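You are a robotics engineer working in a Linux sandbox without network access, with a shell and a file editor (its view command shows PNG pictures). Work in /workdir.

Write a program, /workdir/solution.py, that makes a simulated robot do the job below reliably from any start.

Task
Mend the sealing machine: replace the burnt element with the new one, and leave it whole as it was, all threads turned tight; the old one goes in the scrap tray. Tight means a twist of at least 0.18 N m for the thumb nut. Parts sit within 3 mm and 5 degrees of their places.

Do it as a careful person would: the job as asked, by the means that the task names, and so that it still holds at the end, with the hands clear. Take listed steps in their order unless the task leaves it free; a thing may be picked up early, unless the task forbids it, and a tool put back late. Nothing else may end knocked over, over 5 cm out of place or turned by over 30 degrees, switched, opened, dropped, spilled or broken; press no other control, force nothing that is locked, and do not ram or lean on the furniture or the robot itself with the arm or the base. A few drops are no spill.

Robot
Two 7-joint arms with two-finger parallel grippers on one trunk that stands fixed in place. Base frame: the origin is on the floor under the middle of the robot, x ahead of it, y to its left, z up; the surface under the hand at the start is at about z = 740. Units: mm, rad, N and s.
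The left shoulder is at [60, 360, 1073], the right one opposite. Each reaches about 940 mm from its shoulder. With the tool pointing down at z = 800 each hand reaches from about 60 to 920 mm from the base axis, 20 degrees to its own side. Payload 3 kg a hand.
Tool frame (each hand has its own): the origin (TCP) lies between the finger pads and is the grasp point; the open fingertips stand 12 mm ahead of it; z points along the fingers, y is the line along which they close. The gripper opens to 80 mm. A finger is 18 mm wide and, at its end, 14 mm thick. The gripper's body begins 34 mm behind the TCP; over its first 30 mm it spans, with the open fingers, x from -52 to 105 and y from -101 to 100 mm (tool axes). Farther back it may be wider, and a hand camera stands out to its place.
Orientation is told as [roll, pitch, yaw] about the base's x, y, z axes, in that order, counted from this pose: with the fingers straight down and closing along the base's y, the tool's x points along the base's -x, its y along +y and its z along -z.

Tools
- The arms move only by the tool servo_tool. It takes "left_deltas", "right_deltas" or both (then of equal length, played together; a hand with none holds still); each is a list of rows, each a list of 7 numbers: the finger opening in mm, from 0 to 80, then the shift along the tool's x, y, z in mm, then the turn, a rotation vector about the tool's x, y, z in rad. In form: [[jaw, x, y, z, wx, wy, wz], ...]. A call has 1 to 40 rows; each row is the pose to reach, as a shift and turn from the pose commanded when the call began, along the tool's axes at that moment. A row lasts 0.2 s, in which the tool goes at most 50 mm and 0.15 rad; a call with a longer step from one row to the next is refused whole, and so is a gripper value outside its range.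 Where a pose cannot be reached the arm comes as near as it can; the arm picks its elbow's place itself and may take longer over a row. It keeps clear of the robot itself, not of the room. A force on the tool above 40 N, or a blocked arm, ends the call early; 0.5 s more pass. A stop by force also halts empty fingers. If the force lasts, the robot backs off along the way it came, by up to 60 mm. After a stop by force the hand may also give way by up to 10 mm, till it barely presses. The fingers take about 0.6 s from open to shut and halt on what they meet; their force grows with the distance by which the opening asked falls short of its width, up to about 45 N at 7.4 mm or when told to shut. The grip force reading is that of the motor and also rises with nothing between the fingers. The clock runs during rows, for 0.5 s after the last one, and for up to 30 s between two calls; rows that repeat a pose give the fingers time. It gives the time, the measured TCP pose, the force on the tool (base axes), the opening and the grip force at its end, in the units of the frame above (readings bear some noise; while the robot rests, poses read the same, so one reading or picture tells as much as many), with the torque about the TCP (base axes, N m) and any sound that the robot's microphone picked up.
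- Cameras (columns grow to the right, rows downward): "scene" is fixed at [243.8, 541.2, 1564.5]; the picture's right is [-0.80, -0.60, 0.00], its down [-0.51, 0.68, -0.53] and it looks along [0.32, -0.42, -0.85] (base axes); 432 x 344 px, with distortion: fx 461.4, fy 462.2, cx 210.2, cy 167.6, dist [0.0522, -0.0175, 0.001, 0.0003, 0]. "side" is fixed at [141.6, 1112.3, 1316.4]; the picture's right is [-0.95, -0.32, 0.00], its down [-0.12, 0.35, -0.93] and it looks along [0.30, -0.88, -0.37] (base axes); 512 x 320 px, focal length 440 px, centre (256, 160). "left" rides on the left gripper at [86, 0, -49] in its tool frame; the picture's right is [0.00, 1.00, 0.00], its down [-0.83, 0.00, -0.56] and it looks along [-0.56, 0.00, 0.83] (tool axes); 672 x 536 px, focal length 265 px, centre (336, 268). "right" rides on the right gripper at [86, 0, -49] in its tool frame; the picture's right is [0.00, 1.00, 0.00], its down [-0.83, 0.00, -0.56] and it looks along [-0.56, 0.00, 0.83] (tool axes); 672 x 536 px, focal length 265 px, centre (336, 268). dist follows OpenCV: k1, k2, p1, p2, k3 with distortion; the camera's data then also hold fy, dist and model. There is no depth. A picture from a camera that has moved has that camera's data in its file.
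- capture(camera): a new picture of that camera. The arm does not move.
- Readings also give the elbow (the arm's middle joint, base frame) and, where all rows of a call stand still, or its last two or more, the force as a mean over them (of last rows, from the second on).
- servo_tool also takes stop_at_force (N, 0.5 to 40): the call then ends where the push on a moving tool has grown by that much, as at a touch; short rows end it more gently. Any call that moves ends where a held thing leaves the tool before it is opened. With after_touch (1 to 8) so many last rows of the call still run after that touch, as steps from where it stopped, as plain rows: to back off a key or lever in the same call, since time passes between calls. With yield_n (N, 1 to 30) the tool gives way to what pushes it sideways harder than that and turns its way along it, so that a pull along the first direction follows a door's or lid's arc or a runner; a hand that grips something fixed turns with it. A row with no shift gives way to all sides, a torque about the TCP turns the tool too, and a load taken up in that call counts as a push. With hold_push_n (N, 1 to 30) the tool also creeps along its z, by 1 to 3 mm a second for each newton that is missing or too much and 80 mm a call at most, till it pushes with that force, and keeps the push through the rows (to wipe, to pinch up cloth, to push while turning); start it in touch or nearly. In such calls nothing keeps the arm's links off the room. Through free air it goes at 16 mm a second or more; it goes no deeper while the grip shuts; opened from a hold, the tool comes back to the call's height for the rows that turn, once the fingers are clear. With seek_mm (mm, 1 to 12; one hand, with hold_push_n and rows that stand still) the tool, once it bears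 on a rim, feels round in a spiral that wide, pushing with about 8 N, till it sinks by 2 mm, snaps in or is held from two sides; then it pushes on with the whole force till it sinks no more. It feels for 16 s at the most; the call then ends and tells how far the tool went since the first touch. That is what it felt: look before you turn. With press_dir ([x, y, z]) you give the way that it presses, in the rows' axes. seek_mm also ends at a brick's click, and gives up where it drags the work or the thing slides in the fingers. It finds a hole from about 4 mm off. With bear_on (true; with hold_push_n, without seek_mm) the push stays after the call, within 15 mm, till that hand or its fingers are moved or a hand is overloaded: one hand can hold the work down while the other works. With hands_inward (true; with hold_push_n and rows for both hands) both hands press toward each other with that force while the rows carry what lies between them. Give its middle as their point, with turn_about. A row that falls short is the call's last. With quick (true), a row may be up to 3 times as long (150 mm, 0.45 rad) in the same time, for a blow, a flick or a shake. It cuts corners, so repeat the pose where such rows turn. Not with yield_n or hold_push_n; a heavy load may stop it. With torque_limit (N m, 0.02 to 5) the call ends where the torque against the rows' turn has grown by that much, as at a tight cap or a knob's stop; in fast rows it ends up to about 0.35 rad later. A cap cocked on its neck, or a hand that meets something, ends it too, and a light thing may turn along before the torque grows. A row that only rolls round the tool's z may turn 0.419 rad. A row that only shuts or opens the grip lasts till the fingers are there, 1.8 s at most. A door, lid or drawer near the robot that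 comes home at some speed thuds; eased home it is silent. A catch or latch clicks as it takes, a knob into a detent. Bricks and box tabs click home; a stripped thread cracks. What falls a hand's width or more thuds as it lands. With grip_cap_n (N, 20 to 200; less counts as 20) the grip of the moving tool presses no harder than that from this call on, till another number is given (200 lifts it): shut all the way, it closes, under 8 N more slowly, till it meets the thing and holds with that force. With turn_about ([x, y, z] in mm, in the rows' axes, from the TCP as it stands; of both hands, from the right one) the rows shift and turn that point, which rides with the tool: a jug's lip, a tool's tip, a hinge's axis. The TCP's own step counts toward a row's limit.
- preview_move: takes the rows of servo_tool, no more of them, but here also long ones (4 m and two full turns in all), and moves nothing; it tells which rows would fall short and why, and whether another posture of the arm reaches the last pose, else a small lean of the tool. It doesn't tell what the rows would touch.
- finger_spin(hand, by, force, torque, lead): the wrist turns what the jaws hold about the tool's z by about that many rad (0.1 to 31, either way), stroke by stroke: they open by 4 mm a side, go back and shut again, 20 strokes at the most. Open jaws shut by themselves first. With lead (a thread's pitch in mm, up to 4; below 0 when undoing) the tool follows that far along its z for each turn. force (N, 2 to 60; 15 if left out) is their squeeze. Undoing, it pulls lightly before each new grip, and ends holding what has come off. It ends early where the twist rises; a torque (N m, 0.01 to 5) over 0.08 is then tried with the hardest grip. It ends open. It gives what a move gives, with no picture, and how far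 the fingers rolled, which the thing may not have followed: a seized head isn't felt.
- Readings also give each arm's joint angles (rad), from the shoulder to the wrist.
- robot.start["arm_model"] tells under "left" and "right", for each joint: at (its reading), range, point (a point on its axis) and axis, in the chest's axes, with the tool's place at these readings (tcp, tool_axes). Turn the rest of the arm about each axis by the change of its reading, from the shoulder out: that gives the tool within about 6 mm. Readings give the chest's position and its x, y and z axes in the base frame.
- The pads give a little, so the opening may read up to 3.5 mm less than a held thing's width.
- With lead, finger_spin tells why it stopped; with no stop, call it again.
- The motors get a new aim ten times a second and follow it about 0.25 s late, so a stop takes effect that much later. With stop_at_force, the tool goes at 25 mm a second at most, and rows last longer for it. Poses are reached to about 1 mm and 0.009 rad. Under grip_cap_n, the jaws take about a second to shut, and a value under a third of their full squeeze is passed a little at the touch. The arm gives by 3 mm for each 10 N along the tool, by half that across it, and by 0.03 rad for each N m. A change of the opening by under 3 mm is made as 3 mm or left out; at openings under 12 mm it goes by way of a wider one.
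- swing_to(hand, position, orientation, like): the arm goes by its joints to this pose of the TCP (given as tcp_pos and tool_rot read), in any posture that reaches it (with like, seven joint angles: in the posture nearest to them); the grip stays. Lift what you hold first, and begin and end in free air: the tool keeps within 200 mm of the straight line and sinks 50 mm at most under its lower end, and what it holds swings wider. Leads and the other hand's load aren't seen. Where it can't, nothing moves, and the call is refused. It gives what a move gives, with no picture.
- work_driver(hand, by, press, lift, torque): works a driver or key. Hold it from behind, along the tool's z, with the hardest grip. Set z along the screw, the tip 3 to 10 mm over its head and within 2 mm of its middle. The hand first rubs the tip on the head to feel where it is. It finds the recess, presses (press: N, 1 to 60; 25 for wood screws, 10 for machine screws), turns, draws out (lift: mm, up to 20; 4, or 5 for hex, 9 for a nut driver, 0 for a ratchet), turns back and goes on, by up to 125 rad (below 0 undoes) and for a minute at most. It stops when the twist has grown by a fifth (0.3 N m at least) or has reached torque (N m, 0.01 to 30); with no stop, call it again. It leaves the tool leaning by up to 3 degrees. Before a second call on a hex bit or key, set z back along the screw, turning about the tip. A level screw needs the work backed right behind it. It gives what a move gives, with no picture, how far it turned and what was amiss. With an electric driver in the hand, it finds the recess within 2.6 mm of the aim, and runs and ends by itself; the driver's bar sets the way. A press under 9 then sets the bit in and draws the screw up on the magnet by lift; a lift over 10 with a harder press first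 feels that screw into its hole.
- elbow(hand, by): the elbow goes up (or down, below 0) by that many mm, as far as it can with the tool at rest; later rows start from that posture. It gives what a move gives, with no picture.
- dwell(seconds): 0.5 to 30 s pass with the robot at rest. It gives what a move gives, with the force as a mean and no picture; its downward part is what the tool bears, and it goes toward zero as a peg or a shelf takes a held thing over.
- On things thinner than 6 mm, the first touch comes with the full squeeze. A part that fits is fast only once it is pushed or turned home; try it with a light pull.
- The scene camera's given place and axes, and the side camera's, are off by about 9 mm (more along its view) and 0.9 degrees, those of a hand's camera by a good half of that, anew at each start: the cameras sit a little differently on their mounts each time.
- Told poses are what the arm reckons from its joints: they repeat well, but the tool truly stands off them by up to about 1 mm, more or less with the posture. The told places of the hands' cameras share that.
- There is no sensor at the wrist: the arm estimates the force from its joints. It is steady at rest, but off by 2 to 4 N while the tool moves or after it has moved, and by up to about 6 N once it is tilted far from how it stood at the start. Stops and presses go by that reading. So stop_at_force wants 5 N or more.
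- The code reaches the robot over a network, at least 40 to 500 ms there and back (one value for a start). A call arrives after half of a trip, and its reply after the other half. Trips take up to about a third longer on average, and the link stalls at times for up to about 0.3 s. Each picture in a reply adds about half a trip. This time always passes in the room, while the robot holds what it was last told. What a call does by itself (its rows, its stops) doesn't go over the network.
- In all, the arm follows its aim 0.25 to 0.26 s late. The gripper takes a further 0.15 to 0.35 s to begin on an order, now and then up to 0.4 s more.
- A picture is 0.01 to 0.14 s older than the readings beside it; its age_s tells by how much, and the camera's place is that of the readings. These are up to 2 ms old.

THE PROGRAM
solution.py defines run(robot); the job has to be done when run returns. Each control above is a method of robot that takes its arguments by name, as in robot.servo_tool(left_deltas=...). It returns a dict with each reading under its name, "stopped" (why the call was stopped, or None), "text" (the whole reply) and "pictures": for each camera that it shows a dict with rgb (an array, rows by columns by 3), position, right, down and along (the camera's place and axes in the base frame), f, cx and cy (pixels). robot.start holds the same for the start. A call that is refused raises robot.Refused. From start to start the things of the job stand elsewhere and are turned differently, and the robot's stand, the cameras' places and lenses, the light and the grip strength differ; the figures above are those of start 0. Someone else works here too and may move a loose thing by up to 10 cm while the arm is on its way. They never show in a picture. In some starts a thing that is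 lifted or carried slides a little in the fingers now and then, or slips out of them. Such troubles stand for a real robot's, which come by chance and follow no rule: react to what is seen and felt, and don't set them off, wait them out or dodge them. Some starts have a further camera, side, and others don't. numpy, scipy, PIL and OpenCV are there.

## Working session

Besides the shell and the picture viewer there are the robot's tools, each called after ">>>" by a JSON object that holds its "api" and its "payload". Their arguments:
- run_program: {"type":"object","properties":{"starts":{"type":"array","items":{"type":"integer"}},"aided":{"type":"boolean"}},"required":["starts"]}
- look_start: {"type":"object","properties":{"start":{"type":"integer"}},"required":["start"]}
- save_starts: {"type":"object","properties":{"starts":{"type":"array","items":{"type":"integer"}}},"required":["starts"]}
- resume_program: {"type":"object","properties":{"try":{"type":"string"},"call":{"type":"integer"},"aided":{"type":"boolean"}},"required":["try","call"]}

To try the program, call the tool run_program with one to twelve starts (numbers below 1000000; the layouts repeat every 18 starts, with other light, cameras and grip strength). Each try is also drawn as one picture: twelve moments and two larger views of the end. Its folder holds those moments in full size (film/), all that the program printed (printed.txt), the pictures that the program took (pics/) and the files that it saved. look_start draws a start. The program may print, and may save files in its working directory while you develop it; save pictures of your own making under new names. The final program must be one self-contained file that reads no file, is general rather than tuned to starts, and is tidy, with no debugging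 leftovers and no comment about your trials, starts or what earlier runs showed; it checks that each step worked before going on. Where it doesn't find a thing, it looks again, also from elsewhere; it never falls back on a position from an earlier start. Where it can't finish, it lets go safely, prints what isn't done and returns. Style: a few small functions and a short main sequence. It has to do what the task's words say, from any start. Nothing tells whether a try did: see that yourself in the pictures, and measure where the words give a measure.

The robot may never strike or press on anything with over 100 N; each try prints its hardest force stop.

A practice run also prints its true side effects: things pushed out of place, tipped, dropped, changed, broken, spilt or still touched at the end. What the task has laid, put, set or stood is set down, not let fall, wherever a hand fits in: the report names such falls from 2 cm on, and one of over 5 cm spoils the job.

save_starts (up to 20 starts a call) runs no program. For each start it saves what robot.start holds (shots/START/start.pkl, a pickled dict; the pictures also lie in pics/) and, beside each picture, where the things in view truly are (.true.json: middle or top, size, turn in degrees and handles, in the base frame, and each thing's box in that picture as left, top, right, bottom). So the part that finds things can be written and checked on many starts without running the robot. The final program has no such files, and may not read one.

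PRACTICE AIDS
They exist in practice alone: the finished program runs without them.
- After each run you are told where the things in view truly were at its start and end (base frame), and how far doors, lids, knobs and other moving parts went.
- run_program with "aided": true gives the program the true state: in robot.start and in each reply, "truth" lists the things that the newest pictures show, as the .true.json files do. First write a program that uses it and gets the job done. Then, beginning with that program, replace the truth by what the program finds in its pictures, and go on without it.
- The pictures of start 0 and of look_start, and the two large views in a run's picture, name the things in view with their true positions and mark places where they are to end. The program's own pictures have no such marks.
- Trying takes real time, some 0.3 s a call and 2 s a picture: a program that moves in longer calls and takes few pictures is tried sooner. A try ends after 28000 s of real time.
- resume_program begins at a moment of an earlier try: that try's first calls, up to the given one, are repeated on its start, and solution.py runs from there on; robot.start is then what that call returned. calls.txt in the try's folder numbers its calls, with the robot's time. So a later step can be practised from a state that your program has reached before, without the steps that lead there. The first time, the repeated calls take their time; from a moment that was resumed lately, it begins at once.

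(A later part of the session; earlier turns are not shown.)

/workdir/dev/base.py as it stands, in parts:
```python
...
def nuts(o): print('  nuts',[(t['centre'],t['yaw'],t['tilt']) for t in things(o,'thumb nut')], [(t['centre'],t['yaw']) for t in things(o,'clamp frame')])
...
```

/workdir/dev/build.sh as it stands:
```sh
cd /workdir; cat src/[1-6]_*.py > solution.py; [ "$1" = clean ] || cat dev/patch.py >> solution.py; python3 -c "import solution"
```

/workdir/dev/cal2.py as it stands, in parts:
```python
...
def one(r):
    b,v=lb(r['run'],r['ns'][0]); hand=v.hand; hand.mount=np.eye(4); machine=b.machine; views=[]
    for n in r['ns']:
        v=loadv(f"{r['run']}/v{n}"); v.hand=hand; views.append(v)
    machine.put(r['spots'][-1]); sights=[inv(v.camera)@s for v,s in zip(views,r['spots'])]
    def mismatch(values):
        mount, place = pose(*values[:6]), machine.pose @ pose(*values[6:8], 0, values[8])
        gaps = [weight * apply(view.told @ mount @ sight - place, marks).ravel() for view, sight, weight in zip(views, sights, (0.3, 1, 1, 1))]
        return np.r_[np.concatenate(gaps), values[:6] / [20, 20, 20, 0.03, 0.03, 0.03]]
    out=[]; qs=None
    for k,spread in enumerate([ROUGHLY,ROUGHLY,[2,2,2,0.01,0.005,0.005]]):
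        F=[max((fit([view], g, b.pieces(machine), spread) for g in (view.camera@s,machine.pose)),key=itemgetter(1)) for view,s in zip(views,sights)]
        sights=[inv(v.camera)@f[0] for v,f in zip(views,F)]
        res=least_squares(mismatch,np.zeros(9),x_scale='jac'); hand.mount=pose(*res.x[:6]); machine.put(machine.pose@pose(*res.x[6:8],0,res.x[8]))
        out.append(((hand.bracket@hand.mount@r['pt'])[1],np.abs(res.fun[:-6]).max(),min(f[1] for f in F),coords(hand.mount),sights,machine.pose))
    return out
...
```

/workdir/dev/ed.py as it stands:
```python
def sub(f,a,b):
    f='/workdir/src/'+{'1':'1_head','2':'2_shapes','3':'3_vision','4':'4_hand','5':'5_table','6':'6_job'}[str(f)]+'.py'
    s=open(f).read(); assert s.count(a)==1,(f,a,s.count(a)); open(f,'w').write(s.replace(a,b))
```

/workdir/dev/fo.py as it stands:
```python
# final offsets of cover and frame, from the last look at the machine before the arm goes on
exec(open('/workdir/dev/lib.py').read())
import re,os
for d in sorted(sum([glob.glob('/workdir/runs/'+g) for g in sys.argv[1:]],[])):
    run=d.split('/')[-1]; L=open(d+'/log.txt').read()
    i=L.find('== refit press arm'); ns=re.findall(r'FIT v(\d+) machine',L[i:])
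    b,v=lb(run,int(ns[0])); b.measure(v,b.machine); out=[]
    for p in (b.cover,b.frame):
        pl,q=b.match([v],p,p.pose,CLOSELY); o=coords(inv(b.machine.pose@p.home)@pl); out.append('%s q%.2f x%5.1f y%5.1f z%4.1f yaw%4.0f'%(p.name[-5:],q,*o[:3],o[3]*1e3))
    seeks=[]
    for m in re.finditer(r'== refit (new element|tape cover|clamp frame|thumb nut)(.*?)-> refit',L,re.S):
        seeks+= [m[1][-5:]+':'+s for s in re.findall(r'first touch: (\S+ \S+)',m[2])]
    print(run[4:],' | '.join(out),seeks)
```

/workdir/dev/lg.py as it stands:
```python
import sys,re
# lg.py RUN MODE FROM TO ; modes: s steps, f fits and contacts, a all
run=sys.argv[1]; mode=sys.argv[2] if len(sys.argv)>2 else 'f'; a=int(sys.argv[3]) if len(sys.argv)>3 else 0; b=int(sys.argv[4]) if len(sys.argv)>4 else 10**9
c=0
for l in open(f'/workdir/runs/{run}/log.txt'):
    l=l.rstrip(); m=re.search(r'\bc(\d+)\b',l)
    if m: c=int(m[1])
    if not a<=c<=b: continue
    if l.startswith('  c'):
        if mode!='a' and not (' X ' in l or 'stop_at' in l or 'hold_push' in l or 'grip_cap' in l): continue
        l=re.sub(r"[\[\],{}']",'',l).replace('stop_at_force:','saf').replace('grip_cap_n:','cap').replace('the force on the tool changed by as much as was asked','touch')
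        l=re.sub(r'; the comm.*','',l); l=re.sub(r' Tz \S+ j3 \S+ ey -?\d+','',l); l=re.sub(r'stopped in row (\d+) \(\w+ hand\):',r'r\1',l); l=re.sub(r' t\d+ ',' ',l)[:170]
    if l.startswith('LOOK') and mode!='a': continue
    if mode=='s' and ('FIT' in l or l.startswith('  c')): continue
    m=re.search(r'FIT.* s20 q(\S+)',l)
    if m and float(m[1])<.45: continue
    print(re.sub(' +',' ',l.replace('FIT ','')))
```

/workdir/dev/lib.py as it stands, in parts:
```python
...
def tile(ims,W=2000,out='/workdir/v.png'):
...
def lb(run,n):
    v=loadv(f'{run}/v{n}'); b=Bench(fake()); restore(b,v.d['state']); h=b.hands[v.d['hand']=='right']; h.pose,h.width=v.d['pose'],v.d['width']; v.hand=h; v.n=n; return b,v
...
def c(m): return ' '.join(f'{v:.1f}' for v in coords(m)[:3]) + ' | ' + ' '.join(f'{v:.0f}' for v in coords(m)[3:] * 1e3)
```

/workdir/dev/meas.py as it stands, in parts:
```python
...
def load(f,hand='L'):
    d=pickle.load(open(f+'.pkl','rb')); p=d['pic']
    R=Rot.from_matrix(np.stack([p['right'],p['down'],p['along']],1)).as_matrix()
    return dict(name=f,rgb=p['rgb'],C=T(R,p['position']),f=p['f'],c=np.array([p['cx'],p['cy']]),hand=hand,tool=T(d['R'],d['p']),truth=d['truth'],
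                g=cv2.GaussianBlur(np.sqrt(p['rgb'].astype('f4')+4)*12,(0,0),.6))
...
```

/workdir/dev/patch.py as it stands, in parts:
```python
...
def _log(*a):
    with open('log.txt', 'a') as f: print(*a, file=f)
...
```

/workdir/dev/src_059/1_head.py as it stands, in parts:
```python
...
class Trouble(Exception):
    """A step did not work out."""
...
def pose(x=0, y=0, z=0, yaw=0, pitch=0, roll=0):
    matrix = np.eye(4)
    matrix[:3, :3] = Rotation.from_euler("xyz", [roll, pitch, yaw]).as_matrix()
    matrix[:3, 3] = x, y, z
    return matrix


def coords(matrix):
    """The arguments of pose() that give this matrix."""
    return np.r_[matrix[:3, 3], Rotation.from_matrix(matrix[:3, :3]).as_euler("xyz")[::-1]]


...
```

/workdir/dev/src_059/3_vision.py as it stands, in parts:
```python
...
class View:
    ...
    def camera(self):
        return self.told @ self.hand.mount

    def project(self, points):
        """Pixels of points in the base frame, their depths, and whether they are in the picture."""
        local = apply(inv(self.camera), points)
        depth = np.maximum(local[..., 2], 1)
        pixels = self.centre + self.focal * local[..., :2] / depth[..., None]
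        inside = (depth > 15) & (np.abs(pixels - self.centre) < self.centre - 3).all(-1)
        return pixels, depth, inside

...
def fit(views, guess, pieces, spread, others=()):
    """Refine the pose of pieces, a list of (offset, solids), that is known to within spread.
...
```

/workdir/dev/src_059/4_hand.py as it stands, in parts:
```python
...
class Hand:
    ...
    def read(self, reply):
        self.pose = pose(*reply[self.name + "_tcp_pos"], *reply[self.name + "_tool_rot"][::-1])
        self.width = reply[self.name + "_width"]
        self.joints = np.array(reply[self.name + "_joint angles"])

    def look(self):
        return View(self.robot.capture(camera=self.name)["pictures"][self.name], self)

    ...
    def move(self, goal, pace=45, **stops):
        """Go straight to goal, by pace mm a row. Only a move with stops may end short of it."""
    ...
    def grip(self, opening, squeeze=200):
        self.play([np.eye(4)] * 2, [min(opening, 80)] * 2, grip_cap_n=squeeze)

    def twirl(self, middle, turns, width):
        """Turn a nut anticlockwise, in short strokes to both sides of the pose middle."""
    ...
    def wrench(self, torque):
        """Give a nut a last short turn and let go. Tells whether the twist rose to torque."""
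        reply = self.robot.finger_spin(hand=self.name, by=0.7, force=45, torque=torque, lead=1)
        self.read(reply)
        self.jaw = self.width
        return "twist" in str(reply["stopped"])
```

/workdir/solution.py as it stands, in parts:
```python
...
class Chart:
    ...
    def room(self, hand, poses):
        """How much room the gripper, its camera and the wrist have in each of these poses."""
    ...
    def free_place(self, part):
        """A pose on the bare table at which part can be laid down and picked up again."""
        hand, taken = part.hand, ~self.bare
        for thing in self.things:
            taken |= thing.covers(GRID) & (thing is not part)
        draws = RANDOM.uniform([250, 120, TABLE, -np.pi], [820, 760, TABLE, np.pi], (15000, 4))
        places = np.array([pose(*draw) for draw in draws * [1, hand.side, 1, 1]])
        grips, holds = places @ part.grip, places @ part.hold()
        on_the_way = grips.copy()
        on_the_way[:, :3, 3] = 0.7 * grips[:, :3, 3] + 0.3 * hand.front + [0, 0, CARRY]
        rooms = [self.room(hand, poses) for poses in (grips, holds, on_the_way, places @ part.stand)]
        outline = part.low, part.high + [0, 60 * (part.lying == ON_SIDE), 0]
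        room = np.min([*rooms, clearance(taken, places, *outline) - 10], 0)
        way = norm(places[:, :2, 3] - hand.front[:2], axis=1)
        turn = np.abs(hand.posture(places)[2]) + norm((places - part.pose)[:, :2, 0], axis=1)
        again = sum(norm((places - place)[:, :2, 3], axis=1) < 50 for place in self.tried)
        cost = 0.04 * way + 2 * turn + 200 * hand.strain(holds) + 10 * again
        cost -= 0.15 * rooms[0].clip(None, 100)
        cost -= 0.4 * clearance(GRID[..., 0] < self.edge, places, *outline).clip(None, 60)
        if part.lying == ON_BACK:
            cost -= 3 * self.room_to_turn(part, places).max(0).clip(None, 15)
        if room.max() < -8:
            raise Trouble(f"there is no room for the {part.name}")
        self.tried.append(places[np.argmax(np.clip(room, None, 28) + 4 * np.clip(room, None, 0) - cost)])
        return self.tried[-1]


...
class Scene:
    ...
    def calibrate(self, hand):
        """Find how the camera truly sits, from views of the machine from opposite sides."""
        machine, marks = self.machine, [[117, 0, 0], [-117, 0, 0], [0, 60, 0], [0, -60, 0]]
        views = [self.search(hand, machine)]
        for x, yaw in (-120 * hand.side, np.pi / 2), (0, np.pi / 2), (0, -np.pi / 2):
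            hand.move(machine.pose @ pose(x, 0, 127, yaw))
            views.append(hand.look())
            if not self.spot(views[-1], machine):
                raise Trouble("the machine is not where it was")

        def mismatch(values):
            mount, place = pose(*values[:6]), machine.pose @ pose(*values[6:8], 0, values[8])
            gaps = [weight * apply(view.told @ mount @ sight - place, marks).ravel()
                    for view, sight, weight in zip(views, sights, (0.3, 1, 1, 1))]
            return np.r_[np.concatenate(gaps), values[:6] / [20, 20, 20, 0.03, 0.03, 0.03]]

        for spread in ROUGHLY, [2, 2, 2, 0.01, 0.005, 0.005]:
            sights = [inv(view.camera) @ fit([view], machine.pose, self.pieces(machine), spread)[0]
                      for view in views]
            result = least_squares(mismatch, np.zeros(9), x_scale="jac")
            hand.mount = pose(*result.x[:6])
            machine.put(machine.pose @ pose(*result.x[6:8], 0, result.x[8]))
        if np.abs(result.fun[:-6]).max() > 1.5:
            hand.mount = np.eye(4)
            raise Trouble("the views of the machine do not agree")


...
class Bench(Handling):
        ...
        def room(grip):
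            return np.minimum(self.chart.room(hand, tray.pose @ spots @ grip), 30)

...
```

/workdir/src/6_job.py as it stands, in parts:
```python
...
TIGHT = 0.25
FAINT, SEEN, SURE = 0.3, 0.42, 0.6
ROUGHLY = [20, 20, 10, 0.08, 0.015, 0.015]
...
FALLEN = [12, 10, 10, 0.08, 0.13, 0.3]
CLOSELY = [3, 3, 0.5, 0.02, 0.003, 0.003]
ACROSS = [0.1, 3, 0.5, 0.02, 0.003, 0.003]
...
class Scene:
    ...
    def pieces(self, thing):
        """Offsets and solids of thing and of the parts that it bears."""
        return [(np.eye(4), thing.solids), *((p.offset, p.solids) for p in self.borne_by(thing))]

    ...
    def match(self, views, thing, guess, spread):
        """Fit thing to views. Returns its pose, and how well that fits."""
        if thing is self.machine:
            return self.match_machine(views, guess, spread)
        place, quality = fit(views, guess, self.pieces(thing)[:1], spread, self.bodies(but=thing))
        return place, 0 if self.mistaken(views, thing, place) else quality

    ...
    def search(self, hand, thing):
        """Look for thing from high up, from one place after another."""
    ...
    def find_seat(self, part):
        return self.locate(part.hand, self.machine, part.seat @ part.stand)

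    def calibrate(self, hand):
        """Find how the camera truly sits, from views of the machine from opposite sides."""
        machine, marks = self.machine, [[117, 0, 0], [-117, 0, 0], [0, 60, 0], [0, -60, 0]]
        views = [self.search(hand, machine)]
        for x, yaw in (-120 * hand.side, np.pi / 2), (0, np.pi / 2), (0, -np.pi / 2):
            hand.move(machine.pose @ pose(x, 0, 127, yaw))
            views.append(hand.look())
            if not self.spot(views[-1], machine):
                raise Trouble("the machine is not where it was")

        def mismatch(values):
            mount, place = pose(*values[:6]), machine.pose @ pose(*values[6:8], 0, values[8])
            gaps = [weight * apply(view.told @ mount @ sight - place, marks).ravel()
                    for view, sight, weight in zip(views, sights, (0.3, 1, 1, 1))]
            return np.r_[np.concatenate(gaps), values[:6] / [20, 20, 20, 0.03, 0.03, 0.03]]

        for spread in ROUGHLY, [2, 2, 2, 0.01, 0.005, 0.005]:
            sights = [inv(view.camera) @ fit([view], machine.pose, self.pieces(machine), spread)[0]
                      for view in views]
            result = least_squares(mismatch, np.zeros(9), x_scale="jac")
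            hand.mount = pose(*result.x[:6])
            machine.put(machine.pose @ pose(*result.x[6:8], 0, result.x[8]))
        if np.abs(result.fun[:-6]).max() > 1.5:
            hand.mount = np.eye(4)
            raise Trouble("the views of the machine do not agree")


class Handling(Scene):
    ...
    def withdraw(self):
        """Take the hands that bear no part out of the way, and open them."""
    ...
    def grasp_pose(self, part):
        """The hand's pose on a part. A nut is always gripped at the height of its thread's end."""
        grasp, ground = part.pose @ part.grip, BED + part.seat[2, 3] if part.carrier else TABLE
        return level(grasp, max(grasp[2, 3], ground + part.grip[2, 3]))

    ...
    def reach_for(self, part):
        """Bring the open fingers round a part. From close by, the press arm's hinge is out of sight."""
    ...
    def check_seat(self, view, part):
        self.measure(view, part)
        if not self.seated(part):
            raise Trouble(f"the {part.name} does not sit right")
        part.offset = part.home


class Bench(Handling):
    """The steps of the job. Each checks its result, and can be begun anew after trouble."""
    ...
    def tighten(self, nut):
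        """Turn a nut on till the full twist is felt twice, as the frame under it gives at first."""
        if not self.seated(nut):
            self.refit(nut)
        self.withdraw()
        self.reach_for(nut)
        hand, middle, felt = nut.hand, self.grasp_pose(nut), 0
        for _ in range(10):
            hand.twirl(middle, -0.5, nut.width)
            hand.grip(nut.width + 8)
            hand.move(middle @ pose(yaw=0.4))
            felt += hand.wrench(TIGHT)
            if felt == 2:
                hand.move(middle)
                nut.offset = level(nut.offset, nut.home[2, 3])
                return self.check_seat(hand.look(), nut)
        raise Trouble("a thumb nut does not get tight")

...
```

```bash
cd /workdir; cat dev/xf.py dev/res.sh; ls dev; grep -E "spin|^== (tighten|refit thumb)|TROUBLE" runs/061_start145/log.txt | cut -c1-140
```

```text
_sf=Bench.spot_fallen
def spot_fallen(self,views,part):
    t0=time.process_time(); r=_sf(self,views,part)
    ts=[t for t in (_st['truth'] or []) if t['name']==part.name and 'centre' in t]
    _log('## FALLEN',r,part.name,'lying',part.lying,f'v{views[0].n}',_c(part.pose@pose(*(part.low+part.high)/2)),'true',[(t['centre'],t['yaw'],t['tilt']) for t in ts],f'{time.process_time()-t0:.0f}s'); return r
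Bench.spot_fallen=spot_fallen
# usage: res.sh statefile skip count [extra.py]
cd /workdir; cat src/[1-6]_*.py dev/patch.py > solution.py; python3 -c "print('STATE =',repr(open('$1','rb').read())); print('SKIP, COUNT = $2, $3')" >> solution.py; cat dev/xr.py $4 >> solution.py; python3 -c "import solution"
P1.pkl
P2.pkl
P3.pkl
R9.pkl
base.py
bias.py
br.py
br2.py
br3.py
build.sh
cal.pkl
cal0.py
cal011.pkl
cal1.pkl
cal1.py
cal2.pkl
cal2.py
cand.pkl
cand.py
cand_set.py
cov.py
cov2.py
dr.py
e1.py
e2.py
e3.py
e4.py
e5.py
e6.py
e7.py
e8.py
eb.py
ed.py
ex2.sh
exp.sh
fin.py
fit1.py
fit2.py
fit3.py
fit4.py
fo.py
g1.py
ih.py
ik.py
iy.py
lg.py
lib.py
meas.py
mm.py
mont.py
mv.py
patch.py
raw.py
res.sh
sl.py
solution_047.py
src_022
src_026
src_032
src_034
src_036
src_037
src_044
src_047
src_059
t1.py
t10.py
t11.py
t12.py
t2.py
t3.py
t4.py
t5.py
t6.py
t7.py
t8.py
t9.py
tb.py
util.py
x1.py
x2.py
xd.py
xf.py
xq.py
xr.py
xt.py
!! TROUBLE take a part slipped out of the right hand
!! TROUBLE park a part slipped out of the right hand
!! TROUBLE take the tape cover is not where it was
!! TROUBLE refit the tape cover is not where it was
!! TROUBLE take the tape cover is not where it was
!! TROUBLE refit the tape cover is not where it was
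== refit thumb nut c492 t1384 cpu172
== refit thumb nut c544 t1578 cpu177
== tighten thumb nut c586 t1752 cpu181
  c605 t1806 r spin [511.0, -165.3, 823.7] 1.676 X fingers rolled: 0.698 strokes: 1
  c612 t1838 r spin [510.7, -164.2, 823.6] 2.121 X fingers rolled: 0.244 strokes: 2 stopped: the twist at the wrist rose to the torque asked
  c619 t1871 r spin [510.6, -164.9, 823.7] 2.108 X fingers rolled: 0.244 strokes: 2 stopped: the twist at the wrist rose to the torque asked
== tighten thumb nut c621 t1873 cpu183
  c645 t1944 l spin [421.3, 50.6, 823.3] -1.334 X fingers rolled: 0.384 strokes: 2 stopped: the twist at the wrist rose to the torque asked 
  c651 t1975 l spin [420.8, 50.5, 823.4] -1.07 X fingers rolled: 0.297 strokes: 2 stopped: the twist at the wrist rose to the torque asked f
!! TROUBLE tighten the thumb nut does not sit right
== tighten thumb nut c653 t1977 cpu184
== refit thumb nut c653 t1977 cpu184
  c733 t2333 l spin [424.5, 50.5, 823.6] -0.815 X fingers rolled: 0.0 strokes: 2 stopped: the twist at the wrist rose to the torque asked fo
  c739 t2366 l spin [425.3, 51.4, 822.8] -0.778 X fingers rolled: 0.0 strokes: 2 stopped: the twist at the wrist rose to the torque asked fo
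!! TROUBLE tighten the thumb nut does not sit right
== tighten thumb nut c741 t2368 cpu191
== refit thumb nut c741 t2368 cpu191
  c823 t2721 l spin [429.7, 51.4, 823.7] -0.824 X fingers rolled: 0.017 strokes: 2 stopped: the twist at the wrist rose to the torque asked 
  c833 t2758 l spin [429.8, 52.8, 823.7] -0.814 X fingers rolled: 0.0 strokes: 2 stopped: the twist at the wrist rose to the torque asked fo
!! TROUBLE tighten the thumb nut does not sit right
== tighten thumb nut c835 t2760 cpu198
== refit thumb nut c835 t2760 cpu198
  c919 t3116 l spin [432.4, 53.2, 823.7] -0.847 X fingers rolled: 0.017 strokes: 2 stopped: the twist at the wrist rose to the torque asked 
  c927 t3150 l spin [432.7, 53.8, 823.5] -0.806 X fingers rolled: 0.0 strokes: 2 stopped: the twist at the wrist rose to the torque asked fo
!! TROUBLE tighten the thumb nut does not sit right
== tighten thumb nut c929 t3152 cpu205
== refit thumb nut c929 t3152 cpu205
  c1009 t3501 l spin [437.4, 53.9, 823.4] -0.867 X fingers rolled: 0.017 strokes: 2 stopped: the twist at the wrist rose to the torque asked
  c1017 t3536 l spin [436.0, 54.2, 823.5] -0.836 X fingers rolled: 0.0 strokes: 2 stopped: the twist at the wrist rose to the torque asked f
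```

```bash
cd /workdir; cat > /tmp/a.py <<'E'
exec(open('/workdir/dev/lib.py').read())
ims=[]
for n in (109,122,124,125,127,169,170,172,173):
    b,v=lb('061_start145',n); nut=b.nuts[1]
    pl,q=b.match([v],nut,nut.pose,[4,4,3,.01,.05,.05]); pf,qf=b.match([v],b.frame,b.frame.pose,[3,3,3,.02,.02,.02])
    print(n,'nut',c(inv(b.machine.pose)@pl),'q%.2f'%q,' frame',c(inv(b.machine.pose)@pf),'q%.2f'%qf)
    if n in (125,173,122,170):
        p=v.project(nut.pose[:3,3])[0].astype(int); r=90 if n in(125,173) else 60
        ims.append(cv2.resize(v.rgb[p[1]-r:p[1]+r,p[0]-r:p[0]+r,::-1],(480,480),interpolation=cv2.INTER_CUBIC)[::-1,::-1])
tile(ims)
E
python3 /tmp/a.py
```

```text
109 nut -118.2 1.1 4.7 | 0 5 -6 q0.89  frame -1.0 0.4 3.1 | -4 -4 3 q0.77
122 nut -116.7 1.2 4.9 | -0 5 -4 q0.79  frame 0.5 1.0 3.7 | 5 -7 3 q0.77
124 nut -117.1 0.8 5.4 | -0 -14 -3 q0.84  frame -0.4 0.7 3.3 | 7 -5 -8 q0.83
125 nut -117.6 2.6 4.8 | -0 -10 -6 q0.85  frame -0.5 2.5 3.0 | -8 -8 -5 q0.79
127 nut -117.7 1.7 4.1 | -1 2 2 q0.90  frame -0.4 1.6 3.3 | -8 -10 -1 q0.80
169 nut -116.2 2.4 5.4 | 0 4 -4 q0.86  frame 1.5 1.3 3.9 | -17 -6 -4 q0.81
170 nut -117.1 0.4 5.2 | -0 5 -2 q0.85  frame 0.4 0.4 4.3 | -9 -5 -1 q0.78
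172 nut -117.4 0.5 6.6 | -0 -10 -3 q0.92  frame -0.0 0.5 3.9 | -8 -0 -9 q0.82
173 nut -117.0 2.2 6.2 | 0 -13 -7 q0.88  frame 0.4 1.5 3.8 | -13 -2 -7 q0.84
```

```bash
cd /workdir; cat dev/xt.py; echo ------; cat dev/xq.py; echo -----; cat dev/xr.py; ls runs/061_start145/s*.pkl; python3 dev/lg.py 061_start145 a 684 741 | grep -v " v1"
```

```text
_lower = Bench.lower; _n = [0]
def lower(self, part, place):
    _n[0] += 1
    return _lower(self, part, place @ pose(1.5, 2.6) if _n[0] == 1 else place)
Bench.lower = lower
------
_p=persist
def persist(action,*a,**k): return _p(action,*a,tries=TRIES)
-----

# resume from a saved state: skip SKIP steps, do COUNT steps
def _restore(b):
    st=pickle.loads(STATE); _st['bench']=b
    who={'left':b.hands[0],'right':b.hands[1],'machine':b.machine,None:None}
    for t,(c,o) in zip(_all(b),st['things']): t.carrier=who[c]; t.offset=None if o is None else np.array(o)
    for h,(m,c,br,j) in zip(b.hands,st['hands']): h.mount,h.cast,h.bracket,h.jaw=np.array(m),np.array(c),np.array(br),j
    for h in b.hands:
        if 'v2' not in st and abs(h.bracket[0,3]+86)<2: h.bracket[:2,3]=-86,0
    for p,a in zip(b.parts,st.get('astray',[False]*9)): p.astray=a
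    for p,a in zip(b.parts,st.get('lying',[0]*9)):
        p.lay(a)
        if p.offset is not None and p.pose[2,2]<0: p.put(level(p.pose,TABLE)); p.astray=True
    for h,f in zip(b.hands,st.get('front',[[480,300,900],[480,-250,900]])): h.front=np.array(f)
    if any(p.astray for p in b.parts):
        h=[p.hand for p in b.parts if p.astray][0]; b.withdraw(); b.chart=Chart(h.look(),b.known())
Bench.survey=_restore
_persist=persist; _k=[0]
def persist(action,*a,**k):
    if action.__name__ in ('park','scrap','refit','tighten','clamp'):
        _k[0]+=1
        if not SKIP<_k[0]<=SKIP+COUNT: return
    return _persist(action,*a,**k)
_run2=run
def run(robot):
    robot.start['pictures']={h:dict(position=[0,0,0],right=[1,0,0],down=[0,1,0],along=[0,0,1]) for h in ('left','right')}
    _run2(robot)
runs/061_start145/s1019.pkl
runs/061_start145/s136.pkl
runs/061_start145/s178.pkl
runs/061_start145/s214.pkl
runs/061_start145/s246.pkl
runs/061_start145/s288.pkl
runs/061_start145/s33.pkl
runs/061_start145/s333.pkl
runs/061_start145/s349.pkl
runs/061_start145/s363.pkl
runs/061_start145/s447.pkl
runs/061_start145/s49.pkl
runs/061_start145/s492.pkl
runs/061_start145/s544.pkl
runs/061_start145/s586.pkl
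runs/061_start145/s621.pkl
runs/061_start145/s653.pkl
runs/061_start145/s741.pkl
runs/061_start145/s835.pkl
runs/061_start145/s929.pkl
runs/061_start145/s93.pkl
 c684 l n6 saf 12 422.0 51.4 825.7 -0.628 0.003 0.0 w 25.2 F -2.4 0.5 -1.9
 c685 l n6 saf 18 422.0 51.7 829.1 -0.632 0.004 0.0 w 25.2 F 0.7 -0.6 -0.7
 c686 l n6 421.8 51.6 839.3 -0.632 0.004 0.0 w 25.2 F 0.6 0.2 -1.6
 c687 l n5 421.8 52.0 900.2 -0.632 0.004 0.0 w 25.2 F 0.6 0.7 -2.4
 -> take left 0.0 0.0 -14.5 | -0 0 0
== set_down thumb nut c687 t2140 cpu188
 c688 l n7 421.5 50.9 900.2 -1.171 -0.002 0.007 w 25.2 F 0.1 0.0 -2.7
 c690 l n14 saf 10 419.5 51.4 841.8 -1.18 0.014 -0.002 w 25.2 F 0.1 -0.1 -2.3
 c692 l n4 saf 10 418.9 51.6 836.5 -1.18 0.017 0.007 w 25.2 F 0.3 0.1 -1.7
 c693 l n3 419.0 51.7 836.5 -1.18 0.017 0.007 w 25.2 F 0.3 0.2 -1.8
 c694 l n23 saf 6 419.4 51.4 831.1 -1.18 0.017 0.007 w 25.2 F 0.3 0.7 -0.6 X r9 touch
 c695 l n2 hold_push_n: 8 seek_mm: 3 421.0 51.8 823.9 -1.175 0.017 0.004 w 25.2 F 0.9 0.9 -1.2 X the left tool went since the first touch: 1.4 0.7 -7.5 r2 it sank and be
 c696 l n2 cap 200 421.0 51.8 823.9 -1.175 0.017 0.004 w 35.1 F 0.6 0.9 -1.5
 c697 l n2 cap 200 421.0 51.8 823.9 -1.175 0.017 0.004 w 31.8 F 0.6 0.9 -1.5
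 c698 l n7 421.3 51.5 823.5 -1.73 0.005 -0.002 w 31.8 F 0.8 0.5 -2.1
 c699 l n40 cap 200 421.6 51.6 823.3 -1.728 -0.002 0.0 w 24.4 F 1.0 1.2 -2.8
 c700 l n40 cap 200 421.2 51.5 823.3 -1.73 0.0 0.0 w 24.8 F 2.3 1.2 -1.4
 c701 l n40 cap 200 421.5 51.7 823.6 -1.731 0.0 -0.004 w 24.4 F 1.6 0.7 -2.2
 c702 l n40 cap 200 421.5 51.5 822.6 -1.728 0.003 -0.002 w 24.8 F 2.2 -0.2 -2.3
 c703 l n40 cap 200 421.2 51.2 824.1 -1.717 -0.003 0.0 w 24.4 F 2.1 -0.7 -2.4
 c704 l n40 cap 200 421.6 51.6 824.5 -1.721 0.0 0.002 w 24.4 F -0.3 0.0 0.9
 c705 l n8 cap 200 421.6 51.6 823.0 -1.719 0.002 -0.003 w 24.1 F 0.5 0.1 -2.5
 c706 l n2 cap 200 421.6 51.6 823.0 -1.722 0.002 -0.002 w 32.2 F 0.7 -0.4 -2.8
 c707 l n6 421.3 51.4 853.1 -1.722 0.002 -0.002 w 32.2 F -0.4 0.8 -1.6
 -> set_down machine -117.0 0.0 5.0 | 0 0 0
 c708 l n6 420.9 51.2 899.9 -1.722 0.002 -0.002 w 32.2 F -0.9 0.7 -1.4
 c709 l n7 437.5 14.4 900.5 -1.18 0.0 0.002 w 32.2 F 0.5 0.1 -1.4
 -> refit machine -117.0 0.0 5.0 | 0 0 0
 c711 l n9 454.6 300.4 899.0 -1.182 0.0 0.002 w 32.2 F 0.1 -0.4 -2.7
 c712 l swing 385.6 340.1 1109.7 j3 0.03 ey 361
 c713 l n2 cap 200 385.8 339.8 1110.2 0.002 0.0 -0.002 w 79.9 F -0.6 -0.9 -1.9
 c714 l swing 455.0 299.8 899.1 j3 -0.014 ey 353
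 c715 l n9 438.4 14.6 900.9 -1.18 -0.002 0.004 w 79.9 F 1.6 0.9 -2.2
 c716 l swing 438.3 14.6 900.5 j3 -0.002 ey 270
 c718 l n3 423.0 51.8 880.6 -1.18 0.0 -0.002 w 45.1 F 0.9 -0.8 -2.2
 c719 l n3 423.0 51.5 861.5 -1.18 0.002 -0.002 w 45.1 F 0.0 -0.1 -2.5
 c721 l n15 saf 8 423.1 50.9 823.4 -1.189 0.0 -0.002 w 45.1 F 0.7 -0.2 -3.4
 c723 l n3 423.8 50.4 823.4 -1.181 -0.007 0.003 w 45.1 F 0.9 -0.3 -3.1
 c724 l n3 423.8 51.8 823.3 -1.18 -0.007 0.003 w 45.1 F 1.3 -0.3 -3.7
 c725 l n3 424.1 50.3 823.3 -1.182 -0.007 0.004 w 45.1 F 1.2 -0.3 -3.6
 c726 l n3 423.5 51.6 823.3 -1.182 -0.007 0.004 w 45.1 F 1.3 -0.2 -3.6
 c727 l n3 423.9 50.3 823.5 -1.182 -0.007 0.004 w 45.1 F 1.0 0.1 -3.6
 c728 l n2 cap 200 423.9 50.3 823.6 -1.19 -0.007 0.003 w 32.9 F 1.2 0.1 -3.4
 c729 l n7 423.9 50.9 823.7 -1.731 0.002 0.0 w 32.9 F 0.4 -0.5 -2.3
 c730 l n24 cap 200 422.4 51.0 822.8 -1.717 0.007 -0.003 w 24.1 F -3.4 -1.3 -0.2
 c731 l n2 cap 200 422.4 51.0 822.8 -1.717 0.007 -0.003 w 32.2 F 1.8 0.9 -1.0
 c732 l n9 425.1 51.4 823.8 -0.794 0.0 -0.002 w 32.2 F 0.9 0.1 -1.9
 c733 l spin 424.5 50.5 823.6 -0.815 X fingers rolled: 0.0 strokes: 2 stopped: the twist at the wrist rose to the torque asked for
 c734 l n2 cap 200 424.5 50.5 823.6 -0.815 0.0 0.002 w 32.6 F 0.4 0.1 -1.9
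 c735 l n9 423.8 50.8 823.9 -1.73 -0.002 0.0 w 32.6 F 1.1 0.6 -1.9
 c736 l n24 cap 200 422.5 50.4 823.9 -1.733 0.002 -0.003 w 24.1 F -2.7 1.5 -0.7
 c737 l n2 cap 200 422.5 50.4 823.9 -1.737 0.004 -0.003 w 32.2 F 1.0 0.3 -1.7
 c738 l n10 425.5 51.8 822.7 -0.775 -0.004 0.0 w 32.2 F 1.3 0.8 -0.9
 c739 l spin 425.3 51.4 822.8 -0.778 X fingers rolled: 0.0 strokes: 2 stopped: the twist at the wrist rose to the torque asked for
 c740 l n5 424.0 51.2 823.2 -1.182 -0.003 0.002 w 38.1 F -0.4 1.1 -1.3
!! TROUBLE tighten the thumb nut does not sit right
 -> tighten machine -116.2 3.7 5.1 | 0 -0 -0
== tighten thumb nut c741 t2368 cpu191
== refit thumb nut c741 t2368 cpu191
```

```bash
cd /workdir; python3 - <<'E'
import pickle,numpy as np
exec(open('/workdir/dev/lib.py').read())
R=pickle.load(open('dev/cal.pkl','rb')); O=pickle.load(open('dev/cal2.pkl','rb'))
m=[o[-1][3] for r,o in zip(R,O) if r['run'].endswith('145') and r['hand']=='left'][0]
old=[r['old'] for r in R if r['run'].endswith('145') and r['hand']=='left'][0]
print(m*S,coords(old)*S)
open('dev/x3.py','w').write(f'''
def _tight(self,nut):
    hand=nut.hand; hand.mount=pose(*{m.tolist()})
    self.withdraw(); self.reach_for(nut); middle=self.grasp_pose(nut)
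    def tell():
        hand.move(middle); hand.look(); _log('## T',[(t['name'],t['centre'],t.get('yaw'),t.get('tilt')) for t in _st['truth'] if 'centre' in t and t['name'] in ('thumb nut','clamp frame')])
    tell()
    for k in range(4):
        hand.grip(nut.width + 8); hand.move(middle @ pose(yaw=0.4)); hand.wrench(TIGHT); tell()
        hand.twirl(middle, -0.5, nut.width); hand.grip(nut.width + 8); tell()
_tight.__name__='tighten'; Bench.tighten=_tight
''')
E
sh dev/res.sh runs/061_start145/s1019.pkl 12 1 dev/x3.py; grep -n "^101[5-9]\|^1020" runs/061_start145/calls.txt | cut -c1-100
```

```text
[  2.18  -1.33   4.61 -10.27  14.48  -6.81] [  4.34  -1.6    4.44 -12.09   5.7   -8.1 ]
1015:1015 3520.6 s servo_tool
1016:1016 3523.6 s servo_tool
1017:1017 3536.1 s finger_spin
1018:1018 3538.2 s servo_tool
1019:1019 3538.7 s capture
1020:1020 3541.6 s servo_tool
```

>>> {"api": "resume_program", "payload": {"try": "061_start145", "call": 1019, "aided": true}}

```text
start 145: the program ran to its end; ended at 3739 s after 69 calls; force stops 0; side effects: none; picture: runs/062_start145/film.png
truly, at the start (base frame, mm): sealing machine middle [467.0, -80.0, 795.0], turned -66.0 degrees; new element middle [506.0, 235.0, 760.0], turned -3.0 degrees; tape cover middle [464.0, -59.0, 804.0], turned -66.0 degrees; clamp frame middle [464.0, -59.0, 805.0], turned -66.0 degrees; press arm middle [469.0, -71.0, 834.0], turned -66.0 degrees; thumb nut middle [416.0, 48.0, 809.0], turned -66.0 degrees; thumb nut middle [512.0, -166.0, 809.0], turned -66.0 degrees; burnt element middle [464.0, -59.0, 802.0], turned -66.0 degrees; scrap tray top [544.0, -316.0, 744.0], turned 90.0 degrees; spares rest middle [506.0, 235.0, 748.0], turned -93.0 degrees; scrap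 tray middle [544.0, -316.0, 752.0], turned -90.0 degrees; leaflet middle [824.0, -21.0, 873.0], turned -103.0 degrees
truly, at the end (base frame, mm): sealing machine middle [475.0, -76.0, 795.0], turned -71.0 degrees; new element middle [474.0, -56.0, 802.0], turned 110.0 degrees; tape cover middle [473.0, -54.0, 804.0], turned -71.0 degrees; clamp frame middle [474.0, -56.0, 806.0], turned -71.0 degrees; press arm middle [711.0, -452.0, 763.0], turned -151.0 degrees; thumb nut middle [435.0, 55.0, 810.0], turned 23.0 degrees; thumb nut middle [513.0, -166.0, 809.0], turned -73.0 degrees; burnt element middle [555.0, -318.0, 748.0], turned -180.0 degrees; scrap tray top [544.0, -316.0, 744.0], turned 90.0 degrees; scrap tray middle [544.0, -316.0, 752.0], turned -90.0 degrees; spares rest middle [506.0, 235.0, 748.0], turned -93.0 degrees
```

```bash
cd /workdir; grep -E "spin|## T|FIT.*nut" runs/062_start145/log.txt | cut -c1-260
```

```text
   FIT v2 thumb nut s3 q0.89 at 435.9 55.0 803.0 | -1233 0 -0  d 0.1 0.0 0.0 | -0 0 -0
   FIT v3 thumb nut s3 q0.83 at 436.0 54.3 803.1 | -1233 0 -0  d 0.7 -0.1 0.1 | 0 -0 -0
   FIT v4 thumb nut s3 q0.75 at 436.1 53.9 803.2 | -1233 0 -0  d 0.4 -0.0 0.1 | 0 0 -0
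## T [('clamp frame', [474.0, -56.0, 806.0], -71.0, 0), ('thumb nut', [435.0, 55.0, 810.0], 31.0, 0), ('thumb nut', [513.0, -166.0, 809.0], -74.0, 0)]
  c20 t3590 l spin [436.2, 54.0, 823.5] -0.832 X fingers rolled: 0.0 strokes: 2 stopped: the twist at the wrist rose to the torque asked for
## T [('clamp frame', [474.0, -56.0, 806.0], -71.0, 0), ('thumb nut', [435.0, 55.0, 810.0], 30.0, 0), ('thumb nut', [513.0, -166.0, 809.0], -74.0, 0)]
## T [('clamp frame', [474.0, -56.0, 806.0], -71.0, 0), ('thumb nut', [435.0, 55.0, 810.0], 28.0, 0), ('thumb nut', [513.0, -166.0, 809.0], -74.0, 0)]
  c33 t3630 l spin [436.6, 53.5, 823.7] -0.836 X fingers rolled: 0.0 strokes: 2 stopped: the twist at the wrist rose to the torque asked for
## T [('clamp frame', [474.0, -56.0, 806.0], -71.0, 0), ('thumb nut', [435.0, 55.0, 810.0], 28.0, 0), ('thumb nut', [513.0, -166.0, 809.0], -74.0, 0)]
## T [('clamp frame', [474.0, -56.0, 806.0], -71.0, 0), ('thumb nut', [435.0, 55.0, 810.0], 27.0, 0), ('thumb nut', [513.0, -166.0, 809.0], -73.0, 0)]
  c44 t3667 l spin [436.3, 54.4, 822.9] -0.895 X fingers rolled: 0.017 strokes: 2 stopped: the twist at the wrist rose to the torque asked for
## T [('clamp frame', [475.0, -56.0, 806.0], -71.0, 0), ('thumb nut', [436.0, 55.0, 810.0], 26.0, 0), ('thumb nut', [513.0, -166.0, 809.0], -74.0, 0)]
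## T [('clamp frame', [474.0, -56.0, 806.0], -71.0, 0), ('thumb nut', [435.0, 55.0, 810.0], 24.0, 0), ('thumb nut', [513.0, -166.0, 809.0], -73.0, 0)]
  c57 t3707 l spin [435.8, 53.8, 823.4] -0.906 X fingers rolled: 0.017 strokes: 2 stopped: the twist at the wrist rose to the torque asked for
## T [('clamp frame', [474.0, -56.0, 806.0], -71.0, 0), ('thumb nut', [435.0, 55.0, 810.0], 24.0, 0), ('thumb nut', [513.0, -166.0, 809.0], -73.0, 0)]
## T [('clamp frame', [474.0, -56.0, 806.0], -71.0, 0), ('thumb nut', [435.0, 55.0, 810.0], 23.0, 0), ('thumb nut', [513.0, -166.0, 809.0], -73.0, 0)]
```

```bash
cd /workdir; cp -r src dev/src_061; python3 - <<'E'
exec(open('dev/ed.py').read())
sub(6,'''        views = [self.search(hand, machine)]
        for x, yaw in''','''        views, spotted = [self.search(hand, machine)], [machine.pose]
        for x, yaw in''')
sub(6,'''                raise Trouble("the machine is not where it was")

        def mismatch''','''                raise Trouble("the machine is not where it was")
            spotted.append(machine.pose)

        def mismatch''')
sub(6,'''        for spread in ROUGHLY, [2, 2, 2, 0.01, 0.005, 0.005]:
            sights = [inv(view.camera) @ fit([view], machine.pose, self.pieces(machine), spread)[0]
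                      for view in views]
''','''        for spread in ROUGHLY, NEARLY, NEARLY:
            fits = [max((fit([view], guess, self.pieces(machine), spread) for guess in (own, machine.pose)),
                        key=itemgetter(1)) for view, own in zip(views, spotted)]
            sights = [inv(view.camera) @ place for view, (place, _) in zip(views, fits)]
''')
sub(6,'''        if np.abs(result.fun[:-6]).max() > 1.5:
''','''        if np.abs(result.fun[:-6]).max() > 1.5 or min(quality for _, quality in fits) < FAINT:
''')
sub(6,'''CLOSELY = [3,''','''NEARLY = [2.5, 2.5, 2.5, 0.01, 0.006, 0.006]
CLOSELY = [3,''')
sub(6,'''                return self.check_seat(hand.look(), nut)''','''                return self.check_seat(self.find_seat(nut), nut)''')
s=open('dev/cal2.py').read()
s=s.replace("[ROUGHLY,ROUGHLY,[2,2,2,0.01,0.005,0.005]]","[ROUGHLY,NEARLY,NEARLY]").replace("for g in (view.camera@s,machine.pose)),key=itemgetter(1)) for view,s in zip(views,sights)]","for g in (s,machine.pose)),key=itemgetter(1)) for view,s in zip(views,r['spots'])]").replace("cal2.pkl","cal3.pkl")
open('dev/cal3.py','w').write(s)
E
grep -n "F=\[" dev/cal3.py | cut -c1-200; export OMP_NUM_THREADS=1 OPENBLAS_NUM_THREADS=1; time python3 dev/cal3.py
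```

```text
16:        F=[max((fit([view], g, b.pieces(machine), spread) for g in (s,machine.pose)),key=itemgetter(1)) for view,s in zip(views,r['spots'])]
120 l +0.0 +0.2 r1.4 q0.55 | +0.1 r0.7 q0.54 | +0.2 r0.9 q0.54
120 r -0.1 +0.2 r0.8 q0.47 | -0.1 r0.6 q0.47 | -0.1 r0.6 q0.47
123 l +0.4 +0.4 r1.0 q0.49 | +0.3 r0.7 q0.48 | +0.3 r0.7 q0.49
130 l +0.6 +0.5 r1.3 q0.56 | +0.6 r0.8 q0.55 | +0.8 r0.8 q0.54
143 r -0.2 +0.2 r0.7 q0.65 | +0.2 r0.5 q0.65 | +0.2 r0.5 q0.65
145 l +1.9 +0.6 r0.7 q0.65 | +0.6 r0.7 q0.65 | +0.5 r0.6 q0.66
147 l +0.1 +0.5 r1.3 q0.40 | +0.2 r0.4 q0.56 | +0.1 r0.4 q0.55
148 r +0.2 +0.1 r1.3 q0.66 | +0.1 r0.5 q0.65 | +0.1 r0.5 q0.67
151 l +1.1 +0.4 r1.1 q0.49 | +0.5 r0.8 q0.51 | +0.4 r0.8 q0.49
left [0.41 0.34 0.36 0.37] [0.38 0.24 0.23 0.22] [1.91 0.91 0.68 0.79]
right [-0.02  0.03  0.01 -0.01] [0.18 0.2  0.17 0.18] [0.37 0.47 0.46 0.41]
0.8986982167370821 0.4713323148563008
real	6m50.363s
user	12m15.936s
sys	0m19.763s
```

```bash
cd /workdir; python3 dev/lg.py 061_start153 s 0 2000 | grep -v "^ -> \(take\|set_down\)" | head -60; python3 dev/fo.py '061*'
```

```text
== survey c0 t0 cpu1
== calibrate left c3 t0 cpu1
== calibrate right c18 t34 cpu14
== park press arm c32 t84 cpu32
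== take press arm c33 t84 cpu33
== set_down press arm c50 t129 cpu36
 -> park None 600.2 -365.0 739.4 | 503 1 -0
== park thumb nut c71 t176 cpu39
== take thumb nut c74 t183 cpu39
== set_down thumb nut c101 t331 cpu43
 -> park None 503.5 -122.7 740.0 | 625 -0 -0
== park thumb nut c116 t367 cpu43
== take thumb nut c120 t374 cpu44
== set_down thumb nut c147 t517 cpu47
 -> park None 388.6 436.8 740.0 | -1112 -0 -0
== park clamp frame c163 t551 cpu47
== take clamp frame c167 t559 cpu48
== set_down clamp frame c183 t592 cpu52
 -> park None 797.4 394.1 740.3 | -996 -1 -0
== park tape cover c198 t632 cpu55
== take tape cover c202 t640 cpu56
== set_down tape cover c215 t669 cpu59
 -> park None 589.7 221.6 739.9 | -258 -0 -0
== scrap burnt element c227 t698 cpu60
== take burnt element c231 t705 cpu61
== set_down burnt element c249 t744 cpu62
 -> scrap None 438.3 -238.9 744.0 | 86 0 -0
== refit new element c265 t777 cpu63
== take new element c271 t790 cpu64
== set_down new element c288 t826 cpu65
 -> refit machine 0.0 0.0 0.0 | 0 0 0
== refit tape cover c305 t858 cpu66
== take tape cover c313 t876 cpu68
== set_down tape cover c334 t921 cpu69
 -> refit machine 0.0 0.0 0.0 | 0 0 0
== refit clamp frame c353 t955 cpu70
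== take clamp frame c360 t973 cpu72
== set_down clamp frame c374 t1008 cpu74
 -> refit machine 0.0 0.0 2.0 | 0 0 0
== refit thumb nut c393 t1049 cpu78
== take thumb nut c402 t1067 cpu80
== set_down thumb nut c421 t1107 cpu81
 -> refit machine -117.0 0.0 5.0 | 0 0 0
== refit thumb nut c447 t1234 cpu82
== take thumb nut c455 t1250 cpu89
== set_down thumb nut c472 t1295 cpu90
 -> refit machine 117.0 0.0 5.0 | 3142 0 0
== tighten thumb nut c496 t1421 cpu97
 -> tighten machine 117.0 0.0 5.0 | 3142 0 0
== tighten thumb nut c531 t1550 cpu104
 -> tighten machine -117.0 0.0 5.0 | 0 0 0
== refit press arm c565 t1652 cpu105
== take press arm c574 t1669 cpu108
!! TROUBLE take a part slipped out of the right hand
!! TROUBLE refit a part slipped out of the right hand
 -> refit right 4.9 0.0 -25.2 | -0 0 0
== refit press arm c592 t1710 cpu110
== park press arm c592 t1710 cpu110
== look_round press arm c596 t1719 cpu111
 -> look_round None 533.2 -284.9 741.9 | 606 1 -1
start142 cover q0.66 x -1.8 y -0.4 z 0.0 yaw   3 | frame q0.76 x -1.8 y  0.9 z 0.1 yaw  -0 ['b nut:[-1.2, 1.3,']
start143 cover q0.66 x -0.3 y  1.8 z 0.1 yaw  -3 | frame q0.72 x -1.0 y  1.0 z 0.0 yaw  -1 []
start144 cover q0.52 x -0.4 y  1.4 z 0.0 yaw  -1 | frame q0.75 x  0.6 y  0.9 z-0.1 yaw  -1 ['b nut:[-0.1, 0.0,']
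start145 cover q0.59 x -2.1 y -0.2 z 0.1 yaw   6 | frame q0.73 x -0.2 y -0.0 z 0.1 yaw  -8 ['b nut:[1.4, 0.7,', 'b nut:[1.9, -0.2,', 'b nut:[2.4, -0.5,', 'b nut:[2.6, 0.9,']
start146 cover q0.47 x -1.3 y  0.7 z 0.1 yaw -10 | frame q0.75 x -0.3 y  0.9 z 0.1 yaw  -0 ['cover:[0.3, 0.2,']
start147 cover q0.56 x -0.8 y  1.7 z 0.1 yaw  -4 | frame q0.70 x  0.9 y  1.0 z 0.2 yaw  -2 []
start148 cover q0.55 x -0.4 y  0.0 z-0.0 yaw   2 | frame q0.76 x -1.2 y  1.0 z 0.0 yaw  -0 []
start149 cover q0.53 x -0.6 y  1.1 z 0.0 yaw   5 | frame q0.66 x -1.6 y  1.0 z 0.1 yaw  -1 ['frame:[0.4, -0.8,']
start150 cover q0.69 x -0.7 y  1.8 z 0.1 yaw  -2 | frame q0.70 x -1.6 y  1.1 z 0.0 yaw  -2 ['cover:[1.5, 5.7,']
start151 cover q0.51 x -1.6 y  1.6 z 0.0 yaw  -0 | frame q0.74 x -0.6 y  1.0 z-0.0 yaw  -2 ['b nut:[-1.4, 0.0,']
start152 cover q0.60 x -1.3 y  1.7 z 0.1 yaw  -0 | frame q0.76 x -1.2 y  1.0 z-0.0 yaw  -1 ['b nut:[0.0, -0.1,']
start153 cover q0.55 x -1.2 y  1.0 z 0.1 yaw -11 | frame q0.75 x -0.1 y  0.8 z 0.1 yaw   1 ['frame:[1.0, 0.8,', 'b nut:[-1.0, -0.2,']
```

```bash
cd /workdir; python3 - <<'E'
exec(open('dev/ed.py').read())
sub(6,'''            fits = [max((fit([view], guess, self.pieces(machine), spread) for guess in (own, machine.pose)),
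                        key=itemgetter(1)) for view, own in zip(views, spotted)]
''','''            fits = [max((fit([view], guess, pieces, spread) for guess in (own, machine.pose)),
                        key=itemgetter(1)) for view, own in zip(views, spotted)]
''')
sub(6,'''        machine, marks = self.machine, [[117, 0, 0], [-117, 0, 0], [0, 60, 0], [0, -60, 0]]
''','''        machine, pieces = self.machine, self.pieces(self.machine)
        marks = [[117, 0, 0], [-117, 0, 0], [0, 60, 0], [0, -60, 0]]
''')
E
sh dev/build.sh clean; awk '{ if (length($0)>104) print FILENAME": "FNR": "length($0) }' solution.py; sed -n '/def calibrate/,/do not agree/p' solution.py; python3 -m pyflakes solution.py 2>&1 | head; grep -n "open(\|pickle\|truth\|_log" solution.py; wc -l solution.py; md5sum solution.py
```

```text
solution.py: 811: 105
    def calibrate(self, hand):
        """Find how the camera truly sits, from views of the machine from opposite sides."""
        machine, pieces = self.machine, self.pieces(self.machine)
        marks = [[117, 0, 0], [-117, 0, 0], [0, 60, 0], [0, -60, 0]]
        views, spotted = [self.search(hand, machine)], [machine.pose]
        for x, yaw in (-120 * hand.side, np.pi / 2), (0, np.pi / 2), (0, -np.pi / 2):
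            hand.move(machine.pose @ pose(x, 0, 127, yaw))
            views.append(hand.look())
            if not self.spot(views[-1], machine):
                raise Trouble("the machine is not where it was")
            spotted.append(machine.pose)

        def mismatch(values):
            mount, place = pose(*values[:6]), machine.pose @ pose(*values[6:8], 0, values[8])
            gaps = [weight * apply(view.told @ mount @ sight - place, marks).ravel()
                    for view, sight, weight in zip(views, sights, (0.3, 1, 1, 1))]
            return np.r_[np.concatenate(gaps), values[:6] / [20, 20, 20, 0.03, 0.03, 0.03]]

        for spread in ROUGHLY, NEARLY, NEARLY:
            fits = [max((fit([view], guess, pieces, spread) for guess in (own, machine.pose)),
                        key=itemgetter(1)) for view, own in zip(views, spotted)]
            sights = [inv(view.camera) @ place for view, (place, _) in zip(views, fits)]
            result = least_squares(mismatch, np.zeros(9), x_scale="jac")
            hand.mount = pose(*result.x[:6])
            machine.put(machine.pose @ pose(*result.x[6:8], 0, result.x[8]))
        if np.abs(result.fun[:-6]).max() > 1.5 or min(quality for _, quality in fits) < FAINT:
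            hand.mount = np.eye(4)
            raise Trouble("the views of the machine do not agree")
python3.13: No module named pyflakes
1430 solution.py
b256a27d88db01dd6ceb58fa6bc7155f  solution.py
```

```bash
cd /workdir; python3 - <<'E'
exec(open('dev/ed.py').read())
sub(5,'''        self.tried.append(places[np.argmax(np.clip(room, None, 28) + 4 * np.clip(room, None, 0) - cost)])
''','''        self.tried.append(places[np.argmax(room.clip(None, 28) + 4 * room.clip(None, 0) - cost)])
''')
E
sh dev/build.sh clean; cp solution.py dev/solution_063.py; md5sum solution.py; tail -20 solution.py
```

```text
41a7b3029db676d465d8c70522a25864  solution.py


def run(robot):
    bench = Bench(robot)
    steps = [(bench.park, part) for part in (bench.arm, *bench.nuts, bench.frame, bench.cover)]
    steps += [(bench.scrap, bench.old), (bench.refit, bench.new), (bench.refit, bench.cover)]
    steps += [(bench.clamp, bench.frame)] + [(bench.refit, nut) for nut in bench.nuts[::-1]]
    steps += [(bench.tighten, nut) for nut in bench.nuts] + [(bench.refit, bench.arm)]
    try:
        bench.survey()
        while steps:
            persist(*steps[0])
            steps.pop(0)
    except (Trouble, robot.Refused) as trouble:
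        left = ", ".join(f"{step.__name__} the {part.name}" for step, part in steps)
        print(f"Stopped: {trouble}. Not done: {left}.")
    try:
        bench.finish()
    except (Trouble, robot.Refused) as trouble:
        print(f"The hands are not clear: {trouble}.")
```

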